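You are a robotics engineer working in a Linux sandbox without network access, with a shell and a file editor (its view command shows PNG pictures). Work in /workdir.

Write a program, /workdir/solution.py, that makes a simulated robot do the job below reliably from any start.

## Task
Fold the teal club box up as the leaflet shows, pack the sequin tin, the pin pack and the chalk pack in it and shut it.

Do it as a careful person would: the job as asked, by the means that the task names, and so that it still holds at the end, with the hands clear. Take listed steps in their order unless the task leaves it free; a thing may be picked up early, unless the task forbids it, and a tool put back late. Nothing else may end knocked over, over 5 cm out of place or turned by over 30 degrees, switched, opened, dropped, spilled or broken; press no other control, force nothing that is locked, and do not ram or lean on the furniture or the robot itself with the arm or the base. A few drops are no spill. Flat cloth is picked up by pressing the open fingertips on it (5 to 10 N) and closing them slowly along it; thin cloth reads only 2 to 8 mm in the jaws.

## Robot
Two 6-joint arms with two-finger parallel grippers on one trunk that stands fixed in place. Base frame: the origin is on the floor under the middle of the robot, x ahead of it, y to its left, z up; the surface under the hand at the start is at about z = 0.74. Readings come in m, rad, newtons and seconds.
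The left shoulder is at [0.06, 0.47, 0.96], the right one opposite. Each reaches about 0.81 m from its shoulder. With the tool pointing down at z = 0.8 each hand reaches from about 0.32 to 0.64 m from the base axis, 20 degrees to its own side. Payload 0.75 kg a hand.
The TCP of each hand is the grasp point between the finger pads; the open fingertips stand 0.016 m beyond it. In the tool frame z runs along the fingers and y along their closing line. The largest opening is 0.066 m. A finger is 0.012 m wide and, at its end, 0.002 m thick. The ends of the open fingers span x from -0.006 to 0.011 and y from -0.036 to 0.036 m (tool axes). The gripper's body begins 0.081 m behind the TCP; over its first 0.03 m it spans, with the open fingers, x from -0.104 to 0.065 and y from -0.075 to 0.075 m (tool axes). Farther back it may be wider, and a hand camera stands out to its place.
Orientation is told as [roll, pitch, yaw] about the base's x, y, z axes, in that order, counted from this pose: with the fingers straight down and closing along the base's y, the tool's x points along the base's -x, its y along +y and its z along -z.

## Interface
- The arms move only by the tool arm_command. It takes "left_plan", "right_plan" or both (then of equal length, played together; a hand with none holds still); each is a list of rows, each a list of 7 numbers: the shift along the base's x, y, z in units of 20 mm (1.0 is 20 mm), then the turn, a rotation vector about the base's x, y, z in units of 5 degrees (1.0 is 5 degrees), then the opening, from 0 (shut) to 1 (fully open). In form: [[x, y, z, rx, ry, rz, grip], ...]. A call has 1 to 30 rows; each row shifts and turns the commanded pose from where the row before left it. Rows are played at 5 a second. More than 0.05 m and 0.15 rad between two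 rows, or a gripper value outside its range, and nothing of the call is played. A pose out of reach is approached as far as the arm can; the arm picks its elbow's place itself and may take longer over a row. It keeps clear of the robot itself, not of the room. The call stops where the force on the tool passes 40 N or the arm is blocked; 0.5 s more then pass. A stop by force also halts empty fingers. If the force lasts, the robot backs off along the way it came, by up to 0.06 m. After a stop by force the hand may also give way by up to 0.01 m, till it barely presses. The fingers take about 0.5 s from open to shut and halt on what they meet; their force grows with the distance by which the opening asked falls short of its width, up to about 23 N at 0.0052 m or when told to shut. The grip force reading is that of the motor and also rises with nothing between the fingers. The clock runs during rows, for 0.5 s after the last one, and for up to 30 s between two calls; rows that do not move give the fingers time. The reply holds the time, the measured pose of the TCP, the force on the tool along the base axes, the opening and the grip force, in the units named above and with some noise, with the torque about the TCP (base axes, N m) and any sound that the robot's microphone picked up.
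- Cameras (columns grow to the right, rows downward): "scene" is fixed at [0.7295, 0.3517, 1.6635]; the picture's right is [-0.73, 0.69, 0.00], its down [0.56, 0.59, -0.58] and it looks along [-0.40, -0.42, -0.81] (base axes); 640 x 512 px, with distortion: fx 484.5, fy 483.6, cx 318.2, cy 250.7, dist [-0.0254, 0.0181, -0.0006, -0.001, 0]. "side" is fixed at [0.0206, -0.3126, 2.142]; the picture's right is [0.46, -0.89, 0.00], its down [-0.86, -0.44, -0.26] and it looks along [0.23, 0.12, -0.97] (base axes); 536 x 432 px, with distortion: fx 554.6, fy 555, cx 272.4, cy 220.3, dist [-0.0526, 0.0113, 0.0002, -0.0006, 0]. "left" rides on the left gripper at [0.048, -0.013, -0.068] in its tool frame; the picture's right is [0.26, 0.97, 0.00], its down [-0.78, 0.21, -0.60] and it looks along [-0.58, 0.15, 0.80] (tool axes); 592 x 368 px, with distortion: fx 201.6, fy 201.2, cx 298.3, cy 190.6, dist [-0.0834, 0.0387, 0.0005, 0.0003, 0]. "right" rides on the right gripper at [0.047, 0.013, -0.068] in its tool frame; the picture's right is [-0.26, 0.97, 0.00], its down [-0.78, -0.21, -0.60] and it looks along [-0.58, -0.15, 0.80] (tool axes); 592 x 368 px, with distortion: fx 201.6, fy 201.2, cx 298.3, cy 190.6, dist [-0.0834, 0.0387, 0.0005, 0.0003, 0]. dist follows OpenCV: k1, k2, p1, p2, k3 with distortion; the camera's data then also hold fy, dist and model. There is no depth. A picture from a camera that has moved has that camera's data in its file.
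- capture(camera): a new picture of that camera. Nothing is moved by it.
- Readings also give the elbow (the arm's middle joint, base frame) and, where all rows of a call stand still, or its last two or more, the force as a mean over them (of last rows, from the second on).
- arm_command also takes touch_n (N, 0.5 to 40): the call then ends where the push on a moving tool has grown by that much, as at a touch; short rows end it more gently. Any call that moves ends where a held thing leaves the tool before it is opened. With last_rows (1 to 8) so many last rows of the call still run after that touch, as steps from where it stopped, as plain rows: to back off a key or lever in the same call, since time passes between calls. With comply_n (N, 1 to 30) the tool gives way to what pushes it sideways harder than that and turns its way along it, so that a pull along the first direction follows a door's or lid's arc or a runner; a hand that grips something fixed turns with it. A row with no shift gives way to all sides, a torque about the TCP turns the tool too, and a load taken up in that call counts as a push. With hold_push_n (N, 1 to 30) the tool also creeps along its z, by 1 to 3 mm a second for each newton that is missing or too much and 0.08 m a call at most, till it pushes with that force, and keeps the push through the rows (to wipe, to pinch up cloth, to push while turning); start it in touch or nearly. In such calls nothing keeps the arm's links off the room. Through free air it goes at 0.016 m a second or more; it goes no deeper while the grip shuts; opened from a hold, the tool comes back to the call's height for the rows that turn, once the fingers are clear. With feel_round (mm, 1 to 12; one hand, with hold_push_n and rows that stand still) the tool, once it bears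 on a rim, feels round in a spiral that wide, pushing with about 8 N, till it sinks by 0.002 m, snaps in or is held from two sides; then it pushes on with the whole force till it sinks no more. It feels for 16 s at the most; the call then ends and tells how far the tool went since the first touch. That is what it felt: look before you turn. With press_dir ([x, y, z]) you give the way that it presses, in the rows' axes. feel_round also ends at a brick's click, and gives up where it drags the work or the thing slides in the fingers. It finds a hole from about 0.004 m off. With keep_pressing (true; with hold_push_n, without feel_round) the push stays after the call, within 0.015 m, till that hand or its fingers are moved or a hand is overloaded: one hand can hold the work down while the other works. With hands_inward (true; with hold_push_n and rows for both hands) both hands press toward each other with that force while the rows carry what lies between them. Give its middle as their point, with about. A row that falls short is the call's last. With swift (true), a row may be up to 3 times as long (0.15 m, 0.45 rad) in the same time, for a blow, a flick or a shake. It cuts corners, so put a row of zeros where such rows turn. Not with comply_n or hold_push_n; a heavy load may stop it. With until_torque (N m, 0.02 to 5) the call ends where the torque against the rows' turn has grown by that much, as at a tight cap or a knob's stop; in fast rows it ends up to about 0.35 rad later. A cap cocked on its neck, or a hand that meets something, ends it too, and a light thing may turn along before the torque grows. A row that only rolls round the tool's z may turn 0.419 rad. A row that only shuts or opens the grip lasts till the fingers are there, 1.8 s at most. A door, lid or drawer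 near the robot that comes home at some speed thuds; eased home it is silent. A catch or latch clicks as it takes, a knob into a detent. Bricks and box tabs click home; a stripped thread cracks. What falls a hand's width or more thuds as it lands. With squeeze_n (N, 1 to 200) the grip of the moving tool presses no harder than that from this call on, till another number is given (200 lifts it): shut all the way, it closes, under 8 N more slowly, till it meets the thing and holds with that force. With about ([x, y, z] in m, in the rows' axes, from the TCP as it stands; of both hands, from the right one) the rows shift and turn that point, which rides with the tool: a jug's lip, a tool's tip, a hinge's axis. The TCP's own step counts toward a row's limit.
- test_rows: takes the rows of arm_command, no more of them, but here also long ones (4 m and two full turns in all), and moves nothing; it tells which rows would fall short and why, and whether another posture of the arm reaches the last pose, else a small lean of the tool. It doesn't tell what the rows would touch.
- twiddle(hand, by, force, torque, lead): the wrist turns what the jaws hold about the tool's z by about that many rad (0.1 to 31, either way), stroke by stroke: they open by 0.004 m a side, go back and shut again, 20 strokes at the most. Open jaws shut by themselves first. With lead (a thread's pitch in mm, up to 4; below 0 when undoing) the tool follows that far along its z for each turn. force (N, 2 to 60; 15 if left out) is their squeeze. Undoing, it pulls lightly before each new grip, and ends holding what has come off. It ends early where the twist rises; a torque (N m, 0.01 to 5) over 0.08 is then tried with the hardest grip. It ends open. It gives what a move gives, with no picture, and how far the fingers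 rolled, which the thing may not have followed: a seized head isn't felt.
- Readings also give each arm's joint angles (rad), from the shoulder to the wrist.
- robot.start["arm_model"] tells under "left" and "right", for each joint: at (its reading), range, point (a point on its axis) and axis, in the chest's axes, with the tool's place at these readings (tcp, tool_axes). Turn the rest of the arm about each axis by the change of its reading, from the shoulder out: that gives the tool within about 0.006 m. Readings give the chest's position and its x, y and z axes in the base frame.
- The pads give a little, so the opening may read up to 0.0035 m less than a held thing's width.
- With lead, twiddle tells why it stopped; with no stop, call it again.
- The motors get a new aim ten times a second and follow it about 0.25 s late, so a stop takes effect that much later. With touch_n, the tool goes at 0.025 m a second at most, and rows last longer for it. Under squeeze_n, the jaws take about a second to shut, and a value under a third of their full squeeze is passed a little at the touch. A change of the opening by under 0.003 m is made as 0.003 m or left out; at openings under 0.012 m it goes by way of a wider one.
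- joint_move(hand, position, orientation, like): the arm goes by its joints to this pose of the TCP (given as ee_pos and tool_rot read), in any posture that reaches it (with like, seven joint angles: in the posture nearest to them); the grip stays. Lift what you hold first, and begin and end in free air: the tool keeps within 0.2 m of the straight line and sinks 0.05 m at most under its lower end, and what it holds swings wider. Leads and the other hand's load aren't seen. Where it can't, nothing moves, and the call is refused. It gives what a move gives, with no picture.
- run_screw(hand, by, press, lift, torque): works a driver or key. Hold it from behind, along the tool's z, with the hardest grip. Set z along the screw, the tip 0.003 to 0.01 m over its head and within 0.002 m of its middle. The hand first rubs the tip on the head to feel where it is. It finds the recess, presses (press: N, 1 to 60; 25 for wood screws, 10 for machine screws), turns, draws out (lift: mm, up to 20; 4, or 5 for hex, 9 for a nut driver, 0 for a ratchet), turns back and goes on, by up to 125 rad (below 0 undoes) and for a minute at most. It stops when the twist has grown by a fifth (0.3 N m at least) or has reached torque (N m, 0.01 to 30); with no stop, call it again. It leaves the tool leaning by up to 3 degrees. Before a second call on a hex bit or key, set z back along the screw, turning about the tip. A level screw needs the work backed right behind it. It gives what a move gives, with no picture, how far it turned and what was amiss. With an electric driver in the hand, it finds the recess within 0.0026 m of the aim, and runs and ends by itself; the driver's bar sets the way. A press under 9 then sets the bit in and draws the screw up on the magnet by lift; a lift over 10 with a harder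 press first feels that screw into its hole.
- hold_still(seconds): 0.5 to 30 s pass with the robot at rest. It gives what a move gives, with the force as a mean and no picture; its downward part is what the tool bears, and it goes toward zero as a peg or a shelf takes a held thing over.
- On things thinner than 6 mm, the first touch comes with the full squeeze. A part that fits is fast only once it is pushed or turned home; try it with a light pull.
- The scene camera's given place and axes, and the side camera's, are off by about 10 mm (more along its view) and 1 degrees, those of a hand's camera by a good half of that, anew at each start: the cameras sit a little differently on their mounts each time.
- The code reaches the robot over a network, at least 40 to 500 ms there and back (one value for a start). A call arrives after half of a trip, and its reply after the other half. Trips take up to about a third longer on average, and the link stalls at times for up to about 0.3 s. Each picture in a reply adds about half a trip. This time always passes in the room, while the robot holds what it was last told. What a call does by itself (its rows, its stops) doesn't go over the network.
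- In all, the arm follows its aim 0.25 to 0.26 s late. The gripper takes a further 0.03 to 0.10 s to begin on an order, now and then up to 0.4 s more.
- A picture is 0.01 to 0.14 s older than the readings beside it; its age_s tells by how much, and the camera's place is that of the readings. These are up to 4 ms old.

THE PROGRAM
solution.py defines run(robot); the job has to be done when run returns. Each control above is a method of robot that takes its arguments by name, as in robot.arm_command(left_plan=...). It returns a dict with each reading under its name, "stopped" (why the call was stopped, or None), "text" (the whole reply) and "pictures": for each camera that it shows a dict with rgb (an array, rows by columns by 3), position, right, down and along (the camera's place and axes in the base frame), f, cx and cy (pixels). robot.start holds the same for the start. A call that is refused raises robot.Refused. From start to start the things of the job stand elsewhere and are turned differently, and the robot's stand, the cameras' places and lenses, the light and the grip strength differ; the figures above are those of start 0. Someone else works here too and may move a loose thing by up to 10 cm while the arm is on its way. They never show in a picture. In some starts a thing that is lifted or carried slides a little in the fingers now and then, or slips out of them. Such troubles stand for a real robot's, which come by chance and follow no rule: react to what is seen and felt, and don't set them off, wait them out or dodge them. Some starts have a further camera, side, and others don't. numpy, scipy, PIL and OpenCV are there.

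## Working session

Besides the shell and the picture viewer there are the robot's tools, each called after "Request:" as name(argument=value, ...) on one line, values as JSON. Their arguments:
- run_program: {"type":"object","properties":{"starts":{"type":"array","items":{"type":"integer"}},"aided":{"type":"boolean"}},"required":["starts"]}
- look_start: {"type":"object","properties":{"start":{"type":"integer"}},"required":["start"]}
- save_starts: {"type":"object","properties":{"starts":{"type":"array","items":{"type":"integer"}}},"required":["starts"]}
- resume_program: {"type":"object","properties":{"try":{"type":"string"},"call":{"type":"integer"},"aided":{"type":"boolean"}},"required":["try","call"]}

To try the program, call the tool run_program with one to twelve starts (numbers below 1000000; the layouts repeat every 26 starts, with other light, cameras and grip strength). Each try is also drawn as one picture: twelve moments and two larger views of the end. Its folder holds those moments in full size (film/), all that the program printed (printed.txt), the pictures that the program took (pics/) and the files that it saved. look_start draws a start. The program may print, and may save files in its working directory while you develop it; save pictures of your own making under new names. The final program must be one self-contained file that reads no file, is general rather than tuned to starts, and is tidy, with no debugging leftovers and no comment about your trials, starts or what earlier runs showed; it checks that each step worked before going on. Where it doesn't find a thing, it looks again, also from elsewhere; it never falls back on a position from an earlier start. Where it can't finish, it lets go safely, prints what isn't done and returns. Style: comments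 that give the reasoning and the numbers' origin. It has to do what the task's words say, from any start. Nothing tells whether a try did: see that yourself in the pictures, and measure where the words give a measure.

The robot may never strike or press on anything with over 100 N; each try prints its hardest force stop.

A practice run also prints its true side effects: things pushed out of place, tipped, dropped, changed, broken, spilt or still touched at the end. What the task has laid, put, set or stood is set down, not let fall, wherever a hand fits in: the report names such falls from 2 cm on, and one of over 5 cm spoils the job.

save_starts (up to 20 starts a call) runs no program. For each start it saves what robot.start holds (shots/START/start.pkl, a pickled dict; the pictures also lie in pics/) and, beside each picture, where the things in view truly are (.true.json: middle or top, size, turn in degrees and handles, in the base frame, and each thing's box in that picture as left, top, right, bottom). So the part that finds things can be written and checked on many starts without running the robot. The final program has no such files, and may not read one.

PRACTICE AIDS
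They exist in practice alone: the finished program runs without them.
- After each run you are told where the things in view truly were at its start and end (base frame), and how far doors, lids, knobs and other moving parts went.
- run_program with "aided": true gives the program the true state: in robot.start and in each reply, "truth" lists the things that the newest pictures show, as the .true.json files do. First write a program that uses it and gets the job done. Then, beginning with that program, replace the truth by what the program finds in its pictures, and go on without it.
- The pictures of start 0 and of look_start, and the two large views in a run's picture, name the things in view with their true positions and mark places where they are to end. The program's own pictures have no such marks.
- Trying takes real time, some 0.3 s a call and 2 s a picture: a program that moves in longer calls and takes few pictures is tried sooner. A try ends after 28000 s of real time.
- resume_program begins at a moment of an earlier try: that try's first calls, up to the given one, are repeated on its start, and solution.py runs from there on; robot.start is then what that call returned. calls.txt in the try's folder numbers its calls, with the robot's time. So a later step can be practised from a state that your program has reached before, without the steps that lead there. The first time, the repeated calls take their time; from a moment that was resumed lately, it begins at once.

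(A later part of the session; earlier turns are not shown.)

View /tmp/l.png

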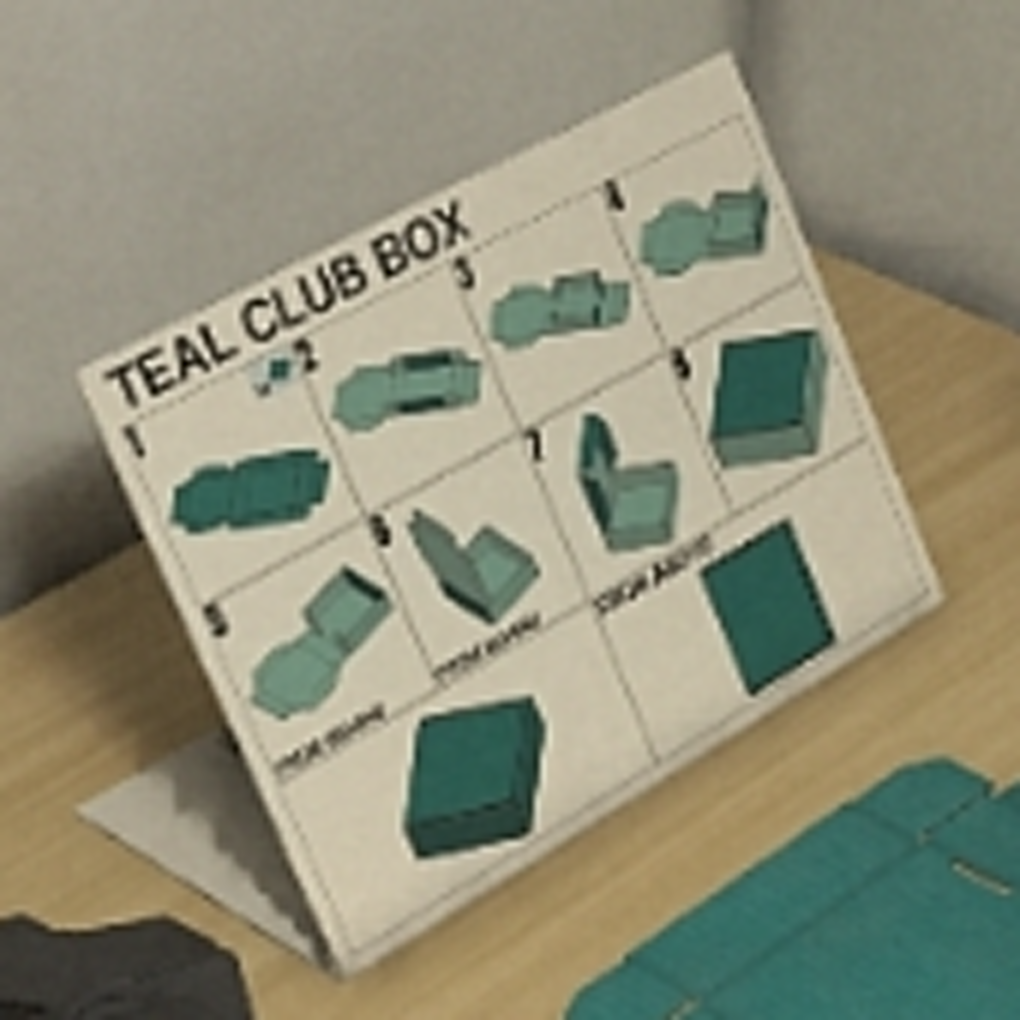

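```bash
cd /workdir/dev; mkdir -p old/v084b; cp [a-j]_*.py old/v084b/; cat c_box.py e_plan.py
```

```text
# ---------------------------------------------------------------- the box

CARD = 3 * MM


def mirrored(outline):
    return [(-x, y) for x, y in outline[::-1]]


def symmetric(half):
    return half + mirrored(half)


# The flat blank in mm, measured from pictures: x to its right, y toward the lid, the origin in the base's middle.
# Each panel has its parent, a point on its crease, the direction away from the crease, and its outline.
PANELS = {
    'base': (None, (0, 0), (0, 1), symmetric([(86.5, -81.6), (86.5, 81.6)])),
    'front': ('base', (0, -81.6), (0, -1), symmetric([(85, -129.6), (85, -81.6)])),
    'top': ('front', (0, -129.6), (0, -1), symmetric([(83, -136.4), (83, -129.6)])),
    'inner': ('top', (0, -136.4), (0, -1), symmetric([(30, -182.5), (32, -185), (63, -185), (65, -182.5),
                                                      (81.5, -182.5), (81.5, -136.4)])),
    'back': ('base', (0, 81.6), (0, 1), symmetric([(85, 81.6), (85, 129.6)])),
    'lid': ('back', (0, 129.6), (0, 1), symmetric([(82, 129.6), (82, 282.5)])),
    'flap': ('lid', (0, 282.5), (0, 1), symmetric([(77, 282.5), (65, 322)])),
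    'right side': ('base', (86.5, 0), (1, 0), [(86.5, -78.3), (134.5, -78.3), (134.5, 78.3), (86.5, 78.3)]),
    'right front ear': ('right side', (88.5, -78.3), (0, -1),
                        [(88.5, -78.3), (88.5, -137), (122.5, -137), (133, -118), (133, -78.3)]),
    'right back ear': ('right side', (88.5, 78.3), (0, 1),
                       [(88.5, 78.3), (133, 78.3), (133, 113), (122.5, 132), (88.5, 132)]),
    'right wing': ('lid', (82, 0), (1, 0),
                   [(82, 132.5), (91, 140), (101, 150), (112, 162), (121, 177), (121, 261), (82, 276.5)]),
}
PANELS.update({name.replace('right', 'left'): (parent.replace('right', 'left'), (-crease[0], crease[1]),
                                               (-away[0], away[1]), mirrored(outline))
               for name, (parent, crease, away, outline) in PANELS.items() if 'right' in name})
OUTLINES = {name: np.array(panel[3]) * MM for name, panel in PANELS.items()}
RANGES = {name: (-64, 124) if 'ear' in name else (0, 108 if name == 'inner' else 96) for name in PANELS}
HULLS = {name: (sides[:, :2], -sides[:, 2]) for name, outline in OUTLINES.items() for sides in [ConvexHull(outline).equations]}


class Box:
    """Where the box is (x, y of the base's middle, yaw in degrees) and how far each crease is folded (degrees)."""

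    def __init__(self, state):
        self.state = {name: 0. for name in PANELS} | state
        self.axes = about(2, rad(self.state['yaw']))
        self.middle = vec(self.state['x'], self.state['y'], TABLE + CARD / 2)
        self.pose = vec(*self.middle[:2], self.state['yaw'])
        self.frames = {'base': (self.axes, self.middle)}

    def changed(self, changes):
        return Box(self.state | changes)

    def change_to(self, pose):
        change = pose - self.pose
        return vec(*change[:2], (change[2] + 180) % 360 - 180)

    def frame(self, name):
        """Rotation and shift that take a panel from its place in the flat blank to the base frame."""
        if name not in self.frames:
            parent, crease, away, _ = PANELS[name]
            axes, shift = self.frame(parent)
            fold = about(1, -away[0] * rad(self.state[name])) if away[0] else about(0, away[1] * rad(self.state[name]))
            crease = vec(*crease, 0) * MM
            self.frames[name] = axes @ fold, shift + axes @ (crease - fold @ crease)
        return self.frames[name]

    @cached_property
    def stacks(self):
        """All panels' rotations and all their shifts."""
        return [np.array(stack) for stack in zip(*map(self.frame, PANELS))]

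    def at(self, name, x, y, z=0):
        """The point of a panel at x, y of the flat blank, z off the card's middle toward its inner face (mm)."""
        axes, shift = self.frame(name)
        return shift + axes @ vec(x, y, z) * MM

    def away(self, name):
        return self.frame(name)[0] @ vec(*PANELS[name][2], 0)

    def inward(self, name):
        return self.frame(name)[0][:, 2]

    def corners(self, name):
        axes, shift = self.frame(name)
        return OUTLINES[name] @ axes[:, :2].T + shift

    def solids(self):
        return [np.r_[self.corners(name) + self.inward(name) * CARD / 2, self.corners(name) - self.inward(name) * CARD / 2]
                for name in PANELS]

    def depth(self, eye, points):
        """Where the rays from the eye first meet the card, as a share of their way to the points."""
        least = np.full(len(points), np.inf)
        for name, (normals, limits) in HULLS.items():
            axes, shift = self.frame(name)
            start, rays = (eye - shift) @ axes, (points - eye) @ axes
            for face in CARD / 2, -CARD / 2:
                share = (face - start[2]) / (rays[:, 2] + 1e-12)
                inside = ((start[:2] + rays[:, :2] * share[:, None]) @ normals.T < limits).all(1)
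                least = np.where(inside & (share > 0), np.minimum(least, share), least)
        return least

    @cached_property
    def top(self):
        return max(self.corners(name)[:, 2].max() for name in PANELS) + CARD / 2

    def distance(self, points, names=PANELS):
        """Distance from the points to the nearest panel, each taken as the rectangle round it."""
        least = np.inf
        for name in names:
            axes, shift = self.frame(name)
            local = (points - shift) @ axes
            inside = np.clip(local, [*OUTLINES[name].min(0), -CARD / 2], [*OUTLINES[name].max(0), CARD / 2])
            least = np.minimum(least, norm(local - inside, axis=-1))
        return least


# The things to pack, in the task's order, with their length, width and height in mm.
SIZES = {'sequin tin': (50, 50, 20), 'pin pack': (62, 42, 20), 'chalk pack': (70, 36, 19)}


class Item:
    """One of the things to pack, lying flat at a pose (x, y, yaw in degrees) on a floor of that height."""

    def __init__(self, name, pose, floor=TABLE):
        self.name, self.pose, self.floor = name, vec(*pose), floor
        self.size = vec(*SIZES[name]) * MM
        self.round = self.size[0] == self.size[1]
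        self.axes = about(2, rad(pose[2]))
        self.middle = vec(*pose[:2], floor + self.size[2] / 2)

    def corners(self):
        """Points round its lower rim, then the same round its upper rim."""
        ring = [level(angle)[:2] for angle in range(0, 360, 15)] if self.round else [(1, 1), (-1, 1), (-1, -1), (1, -1)]
        return np.array([(x, y, z) for z in (-1, 1) for x, y in ring]) * self.size / 2 @ self.axes.T + self.middle

    def top_rim(self):
        return np.split(self.corners(), 2)[1]

    def distance(self, points):
        x, y, z = np.moveaxis(np.abs((points - self.middle) @ self.axes), -1, 0)
        local = np.stack([np.hypot(x, y), 0 * y, z] if self.round else [x, y, z], -1)
        return norm(np.maximum(local - self.size / 2, 0), axis=-1)

    def offset(self, other):
        """How far another pose of it is from this one, at its worst corner."""
        turn = 0 if self.round else (other.pose[2] - self.pose[2] + 90) % 180 - 90
        return norm(other.middle - self.middle) + abs(rad(turn)) * self.size[0] / 2


# ---------------------------------------------------------------- planning the moves

PLATE_FRONT, PLATE_TOP = .185, .835
UPPER_ARM_BALLS = np.arange(len(BALL_RADII)) >= len(BALL_RADII) - len(LINK_SHARES)


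def plate_gap(balls):
    x, _, z = np.moveaxis(balls, -1, 0)
    return np.where(UPPER_ARM_BALLS, 1, np.hypot(np.maximum(x - PLATE_FRONT, 0), np.maximum(z - PLATE_TOP, 0))) - BALL_RADII


def bench_gap(balls):
    """Each ball's distance from the table, which the fingers may touch, and from the robot's plate."""
    return np.minimum(np.where(FINGERS, 1, balls[..., 2] - TABLE - BALL_RADII), plate_gap(balls))


class Room:
    """The bounds of the work place: the leaflet's leaning stand ahead, a wall to the right, and a studio light with its
    kit to the far left. They are drawn tight, so they are waived over any spot where an item has been seen lying free."""

    def __init__(self):
        self.free_spots = []

    def distance(self, points):
        x, y, z = np.moveaxis(points, -1, 0)
        leaflet = np.maximum((.60 - x) * .87 + (z - TABLE) * .5, np.abs(y + .12) - .30)
        least = np.min([leaflet, y + .62, np.max([.42 - x, .40 - y, z - .98], axis=0)], axis=0)
        for spot in self.free_spots:
            least = np.maximum(least, .095 - norm(points[..., :2] - spot, axis=-1))
        return least


class StandingPanels:
    """Those panels of the box that stick up, as a thing that even the fingertips have to keep clear of."""

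    def __init__(self, box):
        self.box, self.names = box, [name for name in PANELS if box.corners(name)[:, 2].max() > TABLE + .02]

    def distance(self, points):
        return np.minimum(self.box.distance(points, self.names), np.ones(points.shape[:-1]))


def box_gap(balls, box):
    """Each ball's distance from the box; for those well above it, their height over it will do."""
    gap = balls[..., 2] - box.top
    near = gap - BALL_RADII < .06
    gap[near] = box.distance(balls[near])
    return gap - BALL_RADII


def thing_gap(balls, things):
    return np.min([np.ones(balls.shape[:-1])] + [thing.distance(balls) - BALL_RADII for thing in things], axis=0)


def arm_gap(postures, swept):
    """For each of an arm's postures, given as balls, the least distance from all that the other arm sweeps."""
    radii = np.resize(BALL_RADII, swept.size // 3)
    gaps = (cdist(postures.reshape(-1, 3), swept.reshape(-1, 3)) - radii).min(1)
    return (gaps.reshape(postures.shape[:-1]) - BALL_RADII).min(-1)


class Way:
    """Row by row: where a fingertip is, its push, the jaws' opening, how far the hand has turned (a rotation vector),
    and the box as it should then stand."""

    def __init__(self, box, point, opening=0., force=ZERO, turn=ZERO):
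        self.columns = [box], [point], [opening], [force], [turn]
        self.boxes, self.points, self.openings, self.forces, self.turns = self.columns

    def to(self, point=None, force=None, opening=None, box=None, turn=None, step=.012, rows=1):
        """Goes on evenly to these values, in so many rows at least; what isn't given stays."""
        if point is not None:
            rows = max(rows, int(np.ceil(norm(point - self.points[-1]) / step)))
        for values, last in zip(self.columns[1:], (point, opening, force, turn)):
            values.extend(np.linspace(values[-1], values[-1] if last is None else last, rows + 1)[1:])
        self.boxes.extend([box or self.boxes[-1]] * rows)
        return self

    def by(self, shift, **others):
        return self.to(self.points[-1] + shift, **others)

    def onward(self):
        """A new way that begins where this one ends."""
        return Way(*(values[-1] for values in self.columns))

    def piece(self, first, rows):
        piece = self.onward()
        for part, values in zip(piece.columns, self.columns):
            part[:] = values[first:first + rows + 1]
        return piece

    def pieces(self, rows):
        return [self.piece(first, rows) for first in range(0, len(self.points) - 1, rows)]

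    def samples(self):
        """The ends and a row for about every 25 mm or 15 degrees."""
        moves = norm(np.diff(self.points, axis=0), axis=1) / .025 + norm(np.diff(self.turns, axis=0), axis=1) / rad(15)
        rows = {*np.unique(np.r_[0, np.cumsum(moves)] // 1, return_index=True)[1], len(moves)}
        return [tuple(values[row] for values in self.columns) for row in sorted(rows)]


class Grip:
    """How a hand follows its ways: the tool's axes and which finger leads (see pad). The merit ranks the choices."""

    def __init__(self, arm, axes, finger=0, bias=0.):
        self.arm, self.axes, self.finger, self.bias = arm, axes, finger, bias
        self.ways, self.swept, self.merit = [], None, bias

    def path(self, way, shift=ZERO):
        return self.arm.trace(np.array(way.points) + shift, spin(np.array(way.turns)) @ self.axes, np.array(way.openings),
                              np.array(way.forces), self.finger)

    def tip(self):
        return self.arm.tip(self.finger)


def pad_grips(arm, outward, tilt, leans=(0,)):
    """Grips whose outer finger has its pad toward -outward and is tilted to reach under; they may lean sideways."""
    upright = tool_axes(leaning(-outward, tilt), outward)
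    return [Grip(arm, upright @ about(1, rad(lean)) * vec(finger, finger, 1), finger, -abs(lean) * .008)
            for lean in leans for finger in (1, -1)]


def wall_grips(arm, across, leans):
    """Grips that take an upright wall between the jaws, leaning along it."""
    return [Grip(arm, tool_axes(leaning(np.cross(across, UP), lean), across * way), 0, -abs(lean) * .008)
            for lean in leans for way in (1, -1)]


def tip_grips(arm, point, tilts):
    """Grips for the shut fingers' tip at any roll, leaning more or less away from the shoulder."""
    away = deg(np.arctan2(*(point - arm.shoulder)[1::-1]))
    return [Grip(arm, tool_axes(leaning(level(away + turn), tilt), level(away + turn + 90)) @ about(2, rad(roll)), 0,
                 (tilts[0] - tilt) * .008)
            for tilt in tilts for turn in (range(-75, 76, 25) if tilt else [0]) for roll in range(0, 360, 45)]


def rated(grips, ways, things, bare=FINGERS, meanwhile=()):
    """Those grips of one arm that can follow the ways. Ample room adds 1 to the merit, the least allowed adds 0.
    The balls marked as bare may touch the box. At the ways' end the hand also keeps clear of the boxes in meanwhile."""
    arm, samples = grips[0].arm, [sample for way in ways for sample in way.samples()]
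    axes, fingers = np.array([grip.axes for grip in grips]), np.array([grip.finger for grip in grips])
    postures = np.array([arm.postures(point, spin(turn) @ axes, opening, fingers) for _, point, opening, _, turn in samples])
    ease = np.minimum(joint_room(postures).min(0) / .25, 1)
    able, swept = np.flatnonzero(ease > 0), []
    if not able.size:
        return []
    ease, fingers = ease[able], fingers[able]
    for (box, _, opening, force, _), q in zip(samples, postures[:, able]):
        balls = arm.balls(q, opening)
        gap = np.minimum(bench_gap(balls) - .004, np.where(bare, 1, box_gap(balls, box) - .002))
        ease = np.min([ease, gap.min(-1) / .02, thing_gap(balls, things).min(-1) / .01], axis=0)
        if norm(force) > 5:
            # The robot refuses an aim that meets its own body, even where the hand never gets that far.
            aim = q + arm.torques(q, force, pad(fingers, opening)) / STIFFNESS
            swept.append(arm.balls(aim, opening))
            ease = np.min([ease, joint_room(aim) / .2, plate_gap(swept[-1]).min(-1) / .012], axis=0)
        swept.append(balls)
    for box in meanwhile:
        ease = np.minimum(ease, np.where(bare, 1, box_gap(balls, box) - .002).min(-1) / .02)
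    for index, room, balls in zip(able, ease, np.swapaxes(swept, 0, 1)):
        grips[index].ways, grips[index].swept, grips[index].merit = ways, balls, grips[index].bias + room
    return [grips[index] for index in able[ease > 0]]


def best(grips, what):
    if not grips:
        raise Trouble(f'no hand reaches {what}')
    return max(grips, key=lambda grip: grip.merit)


def crowding(gap):
    """The merit that two hands lose by coming closer to each other than 40 mm."""
    return min(0, (gap - .04) / .02) if gap > .012 else -np.inf


def best_pair(workers, holders, fit=lambda worker, holder: 0):
    """The working and the holding grip that have most merit together and keep clear of each other."""
    most, found = -np.inf, None
    for worker in sorted(workers, key=lambda grip: -grip.merit):
        merits = [(worker.merit + holder.merit + fit(worker, holder), holder) for holder in holders
                  if holder.arm is not worker.arm]
        merits.sort(key=lambda entry: -entry[0])
        for first in range(0, len(merits), 50):
            batch = [(merit, holder) for merit, holder in merits[first:first + 50] if merit > most]
            if not batch:
                break
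            gaps = arm_gap(np.array([holder.swept[-2:] for _, holder in batch]), worker.swept).min(-1)
            for (merit, holder), gap in zip(batch, gaps):
                if merit + crowding(gap) > most:
                    most, found = merit + crowding(gap), (worker, holder)
    log('pair', len(workers), len(holders), round(most, 2), *([found[0].arm.name, round(found[0].merit, 2), round(found[1].merit, 2), arm_gap(found[1].swept[-1], found[0].swept) * 1000] if found else []))
    if not found:
        raise Trouble('the hands cannot both reach the box')
    return found
```

```bash
cd /workdir/dev; cat f_hands.py g_move.py
```

```text
# ---------------------------------------------------------------- the hands at work

HOLD = 22           # N on the card: the table's friction then takes most of the other hand's push
SLIDE = 14          # N on the card for sliding it
ANY_SQUEEZE = 200   # lifts the limit on the grip
TABLE_FRICTION = .44
TILTS = 15, 28, 40  # degrees; a fingertip that leans further skids when it presses


class Hands(Rig):
    """Both arms with what is known of the things on the table."""

    def __init__(self, robot):
        super().__init__(robot)
        self.box = None
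        self.room, self.items = Room(), {}
        self.holds = {}     # for a hand that presses on the box: its grip

    def obstacles(self, but=None):
        return [self.room] + [item for name, item in self.items.items() if name != but and item.floor == TABLE]

    def clearance(self, arm, path):
        """Row by row, how far a path keeps from everything else."""
        balls, other = arm.balls(path.q, path.opening), self.other(arm)
        gaps = [bench_gap(balls), thing_gap(balls, self.obstacles()), balls[..., 2] - TABLE - BALL_RADII]
        if self.box:
            gaps.append(box_gap(balls, self.box))
        gap = np.minimum(np.min(gaps, axis=(0, 2)), arm_gap(balls, other.balls(other.q, other.opening)) - .01)
        if arm.load is not None:
            points = arm.point(path.q[:, None], arm.load)
            for distance in [thing.distance(points) for thing in [self.box, *self.obstacles()]] + [points[..., 2] - TABLE]:
                gap = np.minimum(gap, distance.min(1))
        return gap

    def home(self, arm):
        """High and to the hand's own side, out of the other hand's and the cameras' way."""
        return arm.postures(vec(.33, -.40, .93) * arm.mirror, DOWN, 0)

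    def route(self, arm, goal, opening, attempt):
        """The shortest of some ways round that keeps 25 mm from everything, or else as far as its two ends do.
        Each further attempt does without the shortest third of them, so as not to meet the same thing again."""
        def raised(q, rise, back):
            place, axes = arm.pose(q)
            return arm.solve(place + UP * rise + unit((arm.shoulder - place) * vec(1, 1, 0)) * back, axes)

        start, home = arm.goal.q[-1], self.home(arm)
        detours = [[[]] + [[via] for via in (raised(q, rise, back) for rise in (.04, .09, .15, .21) for back in (0, .06))
                           if joint_room(via) > -.1] for q in (start, goal)]
        routes = [[start, *out, *middle, *back, goal] for out in detours[0] for back in detours[1] for middle in ([], [home])]
        paths = sorted((sum((swing(a, b, opening) for a, b in zip(r[1:], r[2:])), swing(r[0], r[1], opening))
                        for r in routes), key=len)[len(routes) * attempt // 3:]
        wanted = min(.025, self.clearance(arm, Path([start, goal], opening)).min() - .002)
        gaps = []
        for path in paths:
            gaps.append(self.clearance(arm, path).min())
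            if gaps[-1] >= wanted:
                return path
        log('tight route', arm.name, max(gaps) * 1e3, wanted * 1e3)
        if max(gaps) < min(.004, wanted - .01):
            raise Trouble(f'the {arm.name} arm has no free way')
        return paths[np.argmax(gaps)]

    def go(self, arm, goal, opening):
        """Takes an arm through free air to a posture."""
        arm.trim = np.zeros(6)
        for attempt in range(3):
            if self.play({arm: self.route(arm, goal, opening, attempt)}):
                return arm.learn_aim()
        raise Trouble(f'the {arm.name} arm was stopped on its way')

    def park(self, *arms):
        for arm in arms or self.arms.values():
            self.let_go(arm)
            if np.abs(arm.goal.q[-1] - self.home(arm)).max() > .01:
                self.go(arm, self.home(arm), arm.goal.opening[-1])

    def approach(self, grip):
        """Brings the hand to the start of its first way; the other hand makes room if it has to."""
        first, other = grip.path(grip.ways[0])[:1], self.other(grip.arm)
        if other not in self.holds and arm_gap(other.balls(other.q, other.opening), grip.swept) < .05:
            self.park(other)
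        self.go(grip.arm, first.q[0], first.opening[0])

    def follow(self, grip, way, shift=ZERO):
        """Follows a way and returns how far from its end the fingertip is left. A hand that presses down pushes back."""
        paths = {grip.arm: grip.path(way, shift)[1:]}
        for arm, hold in self.holds.items():
            if hold and arm is not grip.arm:
                forces = -UP * HOLD - np.array(way.forces[1:]) * vec(.5, .5, 0)
                paths[arm] = Path(np.repeat(arm.goal.q, len(forces), 0), 0., arm.torques(arm.goal.q, forces))
        if not self.play(paths):
            if grip.arm.load is not None or 'left the tool' not in str(self.reply['stopped']):
                raise Trouble('a hand was stopped at its work')
            # Card that has brushed both fingers counts as a held thing, and its leaving stops the call; nothing is amiss.
            row = max(norm(np.array(way.points) + shift - grip.tip(), axis=1).argmin(), 1)
            if row < len(way.points) - 1:
                return self.follow(grip, way.piece(row, len(way.points)), shift)
        return grip.tip() - way.points[-1] - shift

    def holding_grips(self, spots, arms, meanwhile):
        """All grips with which a hand can press on one of the spots (panel, x, y) of the box that lie flat."""
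        found, things = [], self.obstacles() + [StandingPanels(self.box)]
        for arm, spot in product(arms, spots):
            point = self.box.at(*spot) + UP * CARD / 2
            if point[2] < TABLE + .008:
                point[2] = TABLE + CARD
                way = Way(self.box, point + UP * .07).to(point + UP * .004, step=.015).to(point).to(force=-UP * HOLD, rows=3)
                found += rated(tip_grips(arm, point, TILTS), [way], things, TIPS, meanwhile)
        return found

    def let_go(self, *arms):
        for arm in arms or self.arms.values():
            grip = self.holds.pop(arm, None)
            if grip:
                self.play({arm: grip.path(Way(self.box, arm.tip()).by(UP * .002).by(UP * .066, step=.02))})

    def withdraw(self):
        """After a step has broken off, each hand that is near something opens a little and backs out along its fingers."""
        self.holds.clear()
        for arm in self.arms.values():
            arm.load, opening = None, min(arm.opening + .012 * (arm.opening > .002), FULL_OPENING)
            self.jaws(arm, opening, squeeze_n=ANY_SQUEEZE)
            if self.clearance(arm, Path(arm.q, opening))[0] < .02:
                place, axes = arm.pose(arm.q)
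                out = place + steps(0, .07, .01)[:, None] * unit(UP * .5 - axes[:, 2])
                self.play({arm: Path(arm.solve(out, np.broadcast_to(axes, (len(out), 3, 3))), opening)})


# ---------------------------------------------------------------- moving the box

# Both hands reach well only into a small patch between them, so the box is moved for each stage of the work. These are
# its poses (x, y, yaw) with the lid to the robot's left; with the lid to its right they are mirrored.
STAGES = {'sides': (.408, -.06, -12), 'front': (.40, -.065, 1), 'lid': (.418, -.135, 6), 'shut': (.40, -.005, 3)}


class Mover(Watcher):
    stage, setbacks = None, 0

    @property
    def lid_left(self):
        return self.box.axes[1, 1] > 0

    @property
    def lid_hand(self):
        return self.arms['left' if self.lid_left else 'right']

    @property
    def front_hand(self):
        return self.other(self.lid_hand)

    def stage_pose(self, stage):
        x, y, yaw = STAGES[stage]
        return vec(x, y, yaw) if self.lid_left else vec(x, -y, 180 - yaw)

    def until(self, done, step, expected, failure, tries=4):
        """Does a step and looks, again if need be, till it is done. The step should leave the expected crease angles."""
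        self.setbacks = 0
        for _ in range(tries):
            if done():
                return
            try:
                step()
            except Trouble as trouble:
                log('SETBACK', trouble)
                print(f'Looking again, since {trouble}.')
                self.setbacks += 1
                self.withdraw()
            self.look(expected)
        if not done():
            raise Trouble(failure)

    def bring(self, pose, slack=1):
        """Moves the box to within 10 mm and 3.5 degrees of a pose, or so many times that."""
        for _ in range(7):
            change = self.box.change_to(pose)
            if norm(change[:2]) < .01 * slack and abs(change[2]) < 3.5 * slack:
                return
            walls = [wall for wall in ('right side', 'left side') if self.box.state[wall] > 60]
            for share in 1, .5, .25:
                boxes = self.underway(self.box.pose + change * share)
                grips = self.wall_pinch(boxes, walls) if walls else self.pressing_pair(boxes)
                if grips:
                    break
            else:
                raise Trouble('the hands cannot reach the box to move it')
            self.move_box(grips)
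            self.box, slack = boxes[-1], slack * 1.15
            self.look()

    def underway(self, pose):
        """The box at every 8 mm or 2.5 degrees of its way to a pose."""
        change = self.box.change_to(pose)
        return [self.box.changed(dict(zip(POSE, self.box.pose + change * share)))
                for share in steps(0, 1, 1 / max(norm(change[:2]) / .008, abs(change[2]) / 2.5, 4))]

    def wall_pinch(self, boxes, walls):
        """The best grip with which one hand takes a side wall between its jaws and moves the box by it."""
        grips = []
        for wall, y in product(walls, (-35, 0, 35)):
            points = [box.at(wall, PANELS[wall][2][0] * 110, y) for box in boxes]
            down = Way(self.box, points[0] + UP * .07, .03).to(points[0])
            along = down.onward().to(opening=0., rows=4)
            for box, point in zip(boxes[1:], points[1:]):
                along.to(point, box=box, turn=turn_between(self.box.axes, box.axes))
            up = along.onward().to(rows=2).to(opening=.03, rows=3).by(UP * .07, step=.02)
            for arm in self.arms.values():
                grips += rated(wall_grips(arm, self.box.axes[:, 0], range(-40, 41, 10)), [down, along, up], self.obstacles())
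        return sorted(grips, key=lambda grip: grip.merit)[-1:]

    def pressing_pair(self, boxes):
        """The best grips with which both hands press on the flat blank and slide it: a fingertip grips the card better
        than the table does. Spots nearer than 0.34 m are shunned, where the blank may stick out over the table's edge."""
        choices = []
        for arm, rows in (self.front_hand, (-110, -50, 10)), (self.lid_hand, (160, 210, 260)):
            choices.append([])
            for x, y in product((-55, 0, 55), rows):
                points = [box.at('base', x, y, 1.5) for box in boxes]
                down = Way(self.box, points[0] + UP * .07).to(points[0] + UP * .004, step=.015)
                along = down.onward().by(-UP * .004).to(force=-UP * SLIDE, rows=3)
                for box, point, last in zip(boxes[1:], points[1:], points):
                    along.to(point, (unit(point - last) * TABLE_FRICTION - UP) * SLIDE, box=box)
                up = along.to(rows=2).onward().by(UP * .002, force=ZERO).by(UP * .06, step=.02)
                grips = tip_grips(arm, points[len(points) // 2], TILTS)
                grips = rated(grips, [down, along, up], self.obstacles(), TIPS)
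                for grip in sorted(grips, key=lambda grip: grip.merit)[-3:]:
                    grip.merit -= 20 * max(.34 - np.min(points, 0)[0], 0) + abs(x) * .002
                    choices[-1].append(grip)
        most, found = -np.inf, None
        for pair in sorted(product(*choices), key=lambda pair: -pair[0].merit - pair[1].merit):
            merit = pair[0].merit + pair[1].merit
            if merit > most and (merit := merit + crowding(arm_gap(pair[0].swept, pair[1].swept).min())) > most:
                most, found = merit, pair
        log('slide', *map(len, choices), most)
        return found

    def move_box(self, grips):
        self.let_go()
        if len(grips) == 1:
            self.park(self.other(grips[0].arm))
        for grip in grips:
            self.approach(grip)
        self.confirm(grips[-1].arm)
        for part in range(3):
            if not self.play({grip.arm: grip.path(grip.ways[part])[1:] for grip in grips}):
                raise Trouble('a hand was stopped while it moved the box')
            [say(self, 'move', grip) for grip in grips if part == 1]

    def hold(self, grip):
        if self.holds.get(grip.arm) is not grip:
            self.let_go(grip.arm)
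            self.approach(grip)
            self.confirm(grip.arm)
            miss = self.follow(grip, grip.ways[0])
            say(self, 'hold', grip.arm)
            if miss[2] > .009:
                raise Trouble('the holding fingertip has not got down onto the card')
            self.holds[grip.arm] = grip

    def pair_up(self, workers, spots, fit=lambda worker, holder: 0):
        """Picks one of the working grips, sets the other hand on one of the spots to hold the box, brings the working
        hand to its start, and returns the two grips."""
        meanwhile = workers and [box for way in workers[0].ways for box, *_ in way.samples()]
        holders = self.holding_grips(spots, {self.other(grip.arm) for grip in workers}, meanwhile[::2])
        worker, holder = best_pair(workers, holders, fit)
        self.let_go(worker.arm)
        self.hold(holder)
        return worker, holder
```

```bash
cd /workdir/dev; cat i_shut.py; cat b.sh t_job.py t_all.py x_dbg.py dg.sh; ls; ls ../runs/083_*/*.ckpt | head -30
```

```text
# ---------------------------------------------------------------- shutting

HALF_SHUT = 155     # degrees of the back wall's and the lid's creases together; the flap is then just over the front wall
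SHUT = {'back': 89, 'lid': 93, 'flap': 86}


def lid_turn(box):
    return box.state['back'] + box.state['lid']


def closing_way(box):
    """The shut fingers push on the lid's outer face. The back wall turns first, till the back ears stop it; the push
    moves toward the hinge meanwhile, so that the wall is upright before the wings come down past those ears."""
    first, out, way = min(lid_turn(box), HALF_SHUT - 6), box.axes[:, 1], None
    for total in steps(first, HALF_SHUT, 3):
        back = np.interp(total, [first, max(118, first + 5)], [box.state['back'], 91])
        bent = box.changed({'back': back, 'lid': total - min(back, 90)})
        point = bent.at('lid', 0, 284 - np.interp(total, [22, 38, 50, 80, 118, 160], [12, 28, 30, 45, 85, 90]), -3.5)
        if not way:
            way = Way(box, point + out * .05 + UP * np.interp(total, [90, 150], [.01, .05])).to(point + out * .01, step=.01)
        way.to(point, crease_force(bent, 'back' if back < 90 else 'lid', point), box=bent,
               turn=box.axes[:, 0] * rad(np.interp(total, [110, 180], [0, 5])))
    return way


def stopping_grips(arm, box, wall, things):
    """Grips whose open fingertips stand just off the front or the back wall, so that the box cannot slide that way."""
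    sign, height = (1, 42) if wall == 'back' else (-1, 32)
    out, spot = box.axes[:, 1] * sign, box.at('base', 0, 85 * sign, height)
    way = Way(box, spot + out * .03 + UP * .06, FULL_OPENING).to(spot + out * .015).to(spot + out * .0045, step=.003).to(rows=2)
    return rated([Grip(arm, tool_axes(leaning(-out, tilt), box.axes[:, 0] * way_round), 0, -abs(tilt - 40) * .01)
                  for tilt in (20, 30, 40, 50) for way_round in (1, -1)], [way], things)


def tucking_ways(box):
    """The jaws straddle the lid's front corner, one fingertip on the lid and the leading one 28 mm down the flap.
    They take the lid over, push the flap in past upright, and lower it inside the front wall."""
    out, span = box.axes[:, 1], .052

    def straddling(gape, flap, back):
        bent = box.changed({'back': back, 'lid': 180 - back - gape, 'flap': flap})
        point = bent.at('flap', 0, 310.5, -1.5)
        tilt = deg(np.arcsin((point - bent.at('lid', 0, 282.5, -1.5)) @ bent.inward('lid') / span)) - gape
        return bent, point, box.axes[:, 0] * rad(tilt - 15)

    gape, flap, back = 180 - lid_turn(box), box.state['flap'], box.state['back']
    bent, point, turn = straddling(gape, flap, back)
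    point = point + bent.away('lid') * .006
    take = Way(box, point - out * .02 + UP * .06, span, turn=turn).to(point + UP * .012).to(point, step=.004)
    bent, point, turn = straddling(gape - 4, flap, back)
    take.to(point + bent.away('lid') * .004, -UP * 1.5, turn=turn, step=.004).to(rows=2)
    push = take.onward()
    for angles in np.linspace((gape - 4, flap, back), (20, 112, 87), 10):
        bent, point, turn = straddling(*angles)
        push.to(point, out * np.interp(angles[1] - flap, [0, 25], [1, 3]) - UP * 1.5, box=bent, turn=turn)
    lower = push.to(rows=2).onward()
    for gape in steps(20, 11.5, 1.5):
        bent, point, turn = straddling(gape, 112 - (20 - gape) * .7, 87)
        lower.to(point, (out - UP) * 2.5, box=bent, turn=turn)
    return [take, push, lower]


def pressing_way(box, grip):
    """For the fingertip on the lid, after the tuck: the hand turns about it, which lifts the other one out of the box,
    and it presses the lid home."""
    last = grip.ways[-1]
    point = grip.arm.point(grip.path(last).q[-1], pad(-grip.finger, last.openings[-1]))
    way = Way(box, point, last.openings[-1], -UP * 2.5, last.turns[-1]).to(turn=box.axes[:, 0] * rad(-23), opening=.062, rows=8)
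    way.to(vec(*point[:2], TABLE + .051), -UP * 6, step=.003).to(force=-UP * 13, rows=3).to(rows=3)
    return way.by(UP * .003, force=ZERO, rows=3).by(UP * .02, step=.004).by(UP * .06)


class Shutter(Packer):

    def set_stop(self, grip):
        self.approach(grip)
        self.follow(grip, grip.ways[0])
        self.holds[grip.arm] = None
        say(self, 'stop', grip)

    def close_lid(self):
        box, out, things = self.box, self.box.axes[:, 1], self.obstacles()
        sweep = closing_way(box)
        tuck = best(rated(pad_grips(self.front_hand, -out, 15), tucking_ways(sweep.boxes[-1])[:1], things), 'the flap')
        pushers = rated([Grip(self.lid_hand, tool_axes(leaning(-out, 50), box.axes[:, 0]) @ about(2, rad(roll)))
                         for roll in range(0, 360, 90)], [sweep], things)
        for grip in pushers:
            grip.merit += crowding(arm_gap(grip.swept[-1], tuck.swept))
        pusher, stop = best_pair(pushers, stopping_grips(self.front_hand, box, 'front', things))
        self.set_stop(stop)
        self.approach(pusher)
        self.confirm(pusher.arm)
        for piece in sweep.pieces(12):
            self.follow(pusher, piece)
            say(self, 'sweep', pusher, ['back', 'lid', 'flap'])
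            if norm(pusher.arm.force) > 18:
                raise Trouble('the lid jams')
        self.holds[pusher.arm], self.box = None, sweep.boxes[-1]
        self.follow(stop, stop.ways[0].onward().by(UP * .01 - out * .04).by(UP * .05 - out * .03))
        self.look({'back': 90, 'lid': 64, 'flap': box.state['flap']}, [stop.arm] * 2)

        box, out = self.box, self.box.axes[:, 1]
        if lid_turn(box) < HALF_SHUT - 14:
            raise Trouble('the lid has not come over')
        take, push, lower = ways = tucking_ways(box)
        tuck = best(rated(pad_grips(self.front_hand, -out, 15), ways, things), 'the flap')
        self.approach(tuck)
        self.follow(tuck, take)
        say(self, 'take', tuck)
        self.holds[tuck.arm] = None
        self.follow(pusher, sweep.onward().by((UP + out) * .02, force=ZERO).by(out * .07 + UP * .02))
        stop = best(stopping_grips(self.lid_hand, box, 'back', things), 'the back wall')
        self.set_stop(stop)
        for way in push, lower:
            self.follow(tuck, way)
            say(self, 'tuck', tuck)
        self.follow(Grip(tuck.arm, tuck.axes, -tuck.finger), pressing_way(box, tuck))
        self.follow(stop, stop.ways[0].onward().by(out * .03).by(UP * .06))
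        self.holds.clear()
        self.box = box.changed(SHUT)

    def press_lid(self):
        spot = self.box.at('lid', 0, 265, -1.5)
        way = Way(self.box, spot + UP * .06).to(spot + UP * .005).to(vec(*spot[:2], TABLE + .051), -UP * 6, step=.003)
        way.to(force=-UP * 16, rows=3).to(rows=3).by(UP * .003, force=ZERO, rows=3).by(UP * .06)
        grip = best([grip for arm in self.arms.values() for grip in rated(tip_grips(arm, spot, TILTS), [way], [])], 'the lid')
        self.approach(grip)
        self.confirm(grip.arm)
        self.follow(grip, way)

    def shut(self):
        def step():
            if lid_turn(self.box) > 167:
                return self.press_lid()
            if lid_turn(self.box) < 25:
                self.fold_back()
            self.bring(self.stage_pose('shut'))
            self.close_lid()
        self.until(lambda: lid_turn(self.box) > 176.5, step, SHUT, 'the lid does not stay shut', 5)
#!/bin/sh
cd /workdir/dev; cat a_kin.py b_rig.py c_box.py d_see.py e_plan.py f_hands.py f_watch.py g_move.py g_fold.py h_pack.py i_shut.py j_job.py x_dbg.py "$@" > ../solution.py; python3 -m pyflakes ../solution.py 2>/dev/null | head; python3 -m py_compile ../solution.py
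def whole(job, first=0, last=9):
    parts=[lambda:(job.survey(),[log(a.name,deg(a.zero),a.mount[:3]*1e3,deg(a.mount[3:])) for a in job.arms.values()],mark(job,'surveyed')),
           lambda:(job.clear_table(),mark(job,'cleared')),job.fold_box,lambda:(job.pack_all(),mark(job,'packed')),job.shut,job.finish]
    for part in parts[first:last]: part()
    log('DONE cpu',time.process_time(),'wall',time.time()-T0)
T0=time.time()
def run(robot):
    try: main(robot)
    except Trouble as e: log('TROUBLE', e)
    except Exception:
        import traceback; log(traceback.format_exc())
def main(robot): truth(robot.start); whole(Job(Counted(robot)))
import builtins, pickle, time, os, sys
from scipy.optimize import least_squares
_f = open('out.txt', 'w')
np.set_printoptions(precision=1, suppress=True, linewidth=220)
def log(*a, **k): builtins.print(*[round(float(x), 2) if isinstance(x, float) else x for x in a], **k, file=_f, flush=True)
def odd(r): return [l[:200] for l in r['text'].split('\n') if not l.startswith(('stops so', 'left_', 'right_', 'chest', 'time', 'left joints', 'right joints'))] or ''
NAMES = {n: n for n in PANELS if n != 'base'} | {'front': 'front wall', 'top': 'wall top', 'inner': 'inner wall', 'back': 'back wall', 'flap': 'lid flap', 'left wing': 'left lid wing', 'right wing': 'right lid wing'}
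TRUTH = {}
def truth(r):
    TRUTH.update({t['name'].replace('teal club box ', ''): t for t in r.get('truth') or []}); return TRUTH
def true_box(r):
    T = truth(r)
    if 'teal club box' not in T: return None
    b = T['teal club box']; now = {t['name'].replace('teal club box ', '') for t in r.get('truth') or []}
    st = {n: T[m]['now'] for n, m in NAMES.items() if m in T} | {'x': b['centre'][0], 'y': b['centre'][1], 'yaw': b['yaw']}
    use = [n for n in NAMES if NAMES[n] in now and PANELS[n][0] == 'base']
    if use:
        def res(x):
            B = Box(st | dict(zip(('x', 'y', 'yaw'), x)))
            return np.concatenate([(B.at(n, *PANELS[n][1]) - T[NAMES[n]]['pivot'])[:2] for n in use] + [x[:2] - b['centre'][:2], [(x[2] - b['yaw']) * .001]])
        st |= dict(zip(('x', 'y', 'yaw'), least_squares(res, [st['x'], st['y'], st['yaw']], x_scale=[.001, .001, 1]).x))
    return Box(st)
def say(rig, tag, arm, names=(), last=[None]):
    finger = getattr(arm, 'finger', 0); arm = getattr(arm, 'arm', arm)
    T = truth(rig.reply); B = true_box(rig.reply) or rig.box; g = arm.goal; tip = pad(finger, g.opening[-1]); loc = lambda p: (p - B.middle) @ B.axes * 1000 + [0, 0, 1.5]
    c = lambda v: ' '.join('%.1f' % x for x in v); now = vec(B.state['x'] * 1000, B.state['y'] * 1000, B.state['yaw'], T.get('teal club box', {}).get('tilt', 0))
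    moved = last[0] is None or np.abs(now - last[0]).max() > 1.4
    if moved: last[0] = now
    log(tag, '%.0fs' % rig.reply['time_s'], arm.name[0], 'tip', c(loc(arm.tip(finger))), '| miss', c(loc(arm.point(arm.q, pad(finger, arm.opening))) - loc(arm.point(g.q[-1], tip))), '| F', ' '.join('%.0f' % x for x in arm.force @ B.axes), '|', c([B.state[n] for n in names]), *(['| box', c(now)] if moved else []), *odd(rig.reply))
class Counted:
    def __init__(self, robot, n=0): self._r, self.n, self.start, self.Refused = robot, n, robot.start, robot.Refused
    def __getattr__(self, k):
        f = getattr(self._r, k)
        def call(**a): self.n += 1; return f(**a)
        return call
class _P(pickle.Pickler):
    def persistent_id(self, o):
        if isinstance(o, type) and globals().get(o.__name__) is o and o.__module__ == __name__: return o.__name__
        if isinstance(o, Counted): return 'robot'
class _U(pickle.Unpickler):
    def persistent_load(self, k): return self.robot if k == 'robot' else globals()[k]
def mark(job, name):
    reply, job.reply = job.reply, None
    with open(name + '.ckpt', 'wb') as f: _P(f).dump((job.robot.n, TRUTH, job))
    job.reply = reply; log('=== mark', name, 'call', job.robot.n, '%.0fs' % reply['time_s'])
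def restore(robot, run, name):
    u = _U(open('/workdir/runs/%s/%s.ckpt' % (run, name), 'rb')); u.robot = Counted(robot); u.robot.n, T, job = u.load(); TRUTH.update(T); job.take(robot.start); return job
SHOWN = []
def keep(job, reply, camera):
    truth(reply); SHOWN.extend(reply.get('truth') or []); p = dict(reply['pictures'][camera]); p['rgb'] = cv2.imencode('.png', p['rgb'])[1]
    with open('views.pkl', 'ab') as f: pickle.dump(dict(kind='view', camera=camera, n=getattr(job.robot, 'n', 0), t=job.reply['time_s'], picture=p, truth=reply.get('truth'), arms={n: dict(vars(a)) | {'goal': None} for n, a in job.arms.items()}, box=job.box and job.box.state, items={n: (i.pose, i.floor) for n, i in job.items.items()}), f)
def short(k): return ''.join(w[0] for w in k.split()) if ' ' in k else k
def stopped(rig):
    if rig.reply['stopped'] or 'out of reach' in rig.reply['text']: log('STOP call', rig.robot.n, (rig.reply['stopped'] or str(odd(rig.reply)))[:130])
def looked(job, box, share, expected, last={}):
    T = {t['name'].replace('teal club box ', ''): t for t in SHOWN}; B = true_box({'truth': list(SHOWN)}) if 'teal club box' in T else None; SHOWN.clear()
    tr = {n: T[m]['now'] for n, m in NAMES.items() if m in T}
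    log('box c%d %.0fs q%.0f' % (job.robot.n, job.reply['time_s'], share * 100), '%.0f %.0f %.1f' % (*box.pose[:2] * 1e3, box.pose[2]), *(['(%.0f %.0f %.1f)' % tuple(B.change_to(box.pose) * [1e3, 1e3, 1])] if B else []),
        ' '.join('%s %.0f' % (short(k), box.state[k]) + ('/%.0f' % tr[k] if abs(tr.get(k, box.state[k]) - box.state[k]) > 3 else '') for k in PANELS if k in expected or abs(last.get(k, 0) - box.state[k]) > 5 or abs(tr.get(k, box.state[k]) - box.state[k]) > 6))
    last.update(box.state)
    with open('views.pkl', 'ab') as f: pickle.dump(dict(kind='look', before=job.box.state, expected=expected, true=(B or box).state | tr, found=box.state), f)
def noticed(job, item, fit, last={}):
    t = TRUTH.get(item.name)
    if item.name not in last or last[item.name].offset(item) > .005: log('item', item.name[:3], '%.0f' % (fit * 100), item.pose * [1e3, 1e3, 1], *([(item.pose - [*t['centre'][:2], t['yaw']]) * [1e3, 1e3, 1], t['tilt']] if t else []))
    last[item.name] = item
def resume(robot, run, name, changes={}, look=True):
    job = restore(robot, run, name); job.holds.clear(); B = true_box(robot.start)
    for arm in job.arms.values(): arm.aim, arm.aim_doubt, arm.goal, arm.trim = (arm.read_place, arm.read_axes), vec(1, 1), Path(arm.q, arm.opening), np.zeros(6)
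    job.box = job.box.changed(changes)
    if look: job.look()
    return job
def queued():
    lines = open('/workdir/dev/queue.txt').read().split('\n'); open('/workdir/dev/queue.txt', 'w').write('\n'.join(lines[1:])); log('Q', lines[0]); return eval(lines[0])
#!/bin/sh
# digest: dg.sh RUN
for d in /workdir/runs/$1_start*; do echo "## ${d##*_}: $(grep -c '^box' $d/out.txt) looks, $(grep '^===' $d/out.txt | tail -1)"; grep -h "^STOP\|^SETBACK\|^TROUBLE\|^DONE\|Error\|^REFUSED\|^lost\|^pinched\|^grip" $d/out.txt | cut -c1-${2:-100} | sed 's/ tip .*//; s/The call was stopped//' | uniq -c | awk '{$1=($1>1?$1"x":""); printf "%s;", $0} END{print ""}'; done
a_kin.py
arms0.py
b.sh
b_rig.py
box0.py
c_box.py
cal1.py
cal2.py
cam.py
d2.py
d_see.py
data.py
dg.sh
dry.py
e_plan.py
ed.py
exp0.py
f_hands.py
f_watch.py
fin.py
g_fold.py
g_move.py
grip1.py
h_pack.py
i_shut.py
j_job.py
k1.py
kin.py
lag1.py
lag2.py
lag3.py
lay.py
lint.py
mont.py
o1.py
o_ear.py
o_hold.py
o_map.py
o_map2.py
o_map3.py
o_rec.py
o_stiff.py
o_tilt.py
off.py
old
out.txt
outl.py
outl_lib.py
queue.txt
reg.py
reg2.py
t5.py
t6.py
t6_shut.py
t6_tuck.py
t7.py
t_all.py
t_back.py
t_job.py
t_pry.py
t_roll.py
t_roll2.py
t_side.py
t_survey.py
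util.py
v1.py
v10.py
v11.py
v12.py
v13.py
v14.py
v15.py
v16.py
v17.py
v18.py
v19.py
v2.py
v3.py
v4.py
v5.py
v6.py
v7.py
v8.py
v9.py
x_dbg.py
../runs/083_start1041/back.ckpt
../runs/083_start1041/cleared.ckpt
../runs/083_start1041/ears.ckpt
../runs/083_start1041/front.ckpt
../runs/083_start1041/packed.ckpt
../runs/083_start1041/sides.ckpt
../runs/083_start1041/surveyed.ckpt
../runs/083_start1041/wings.ckpt
../runs/083_start1043/back.ckpt
../runs/083_start1043/cleared.ckpt
../runs/083_start1043/ears.ckpt
../runs/083_start1043/front.ckpt
../runs/083_start1043/packed.ckpt
../runs/083_start1043/sides.ckpt
../runs/083_start1043/surveyed.ckpt
../runs/083_start1043/wings.ckpt
../runs/083_start1044/back.ckpt
../runs/083_start1044/cleared.ckpt
../runs/083_start1044/ears.ckpt
../runs/083_start1044/front.ckpt
../runs/083_start1044/packed.ckpt
../runs/083_start1044/sides.ckpt
../runs/083_start1044/surveyed.ckpt
../runs/083_start1044/wings.ckpt
../runs/083_start1046/back.ckpt
../runs/083_start1046/cleared.ckpt
../runs/083_start1046/ears.ckpt
../runs/083_start1046/front.ckpt
../runs/083_start1046/packed.ckpt
../runs/083_start1046/sides.ckpt
```

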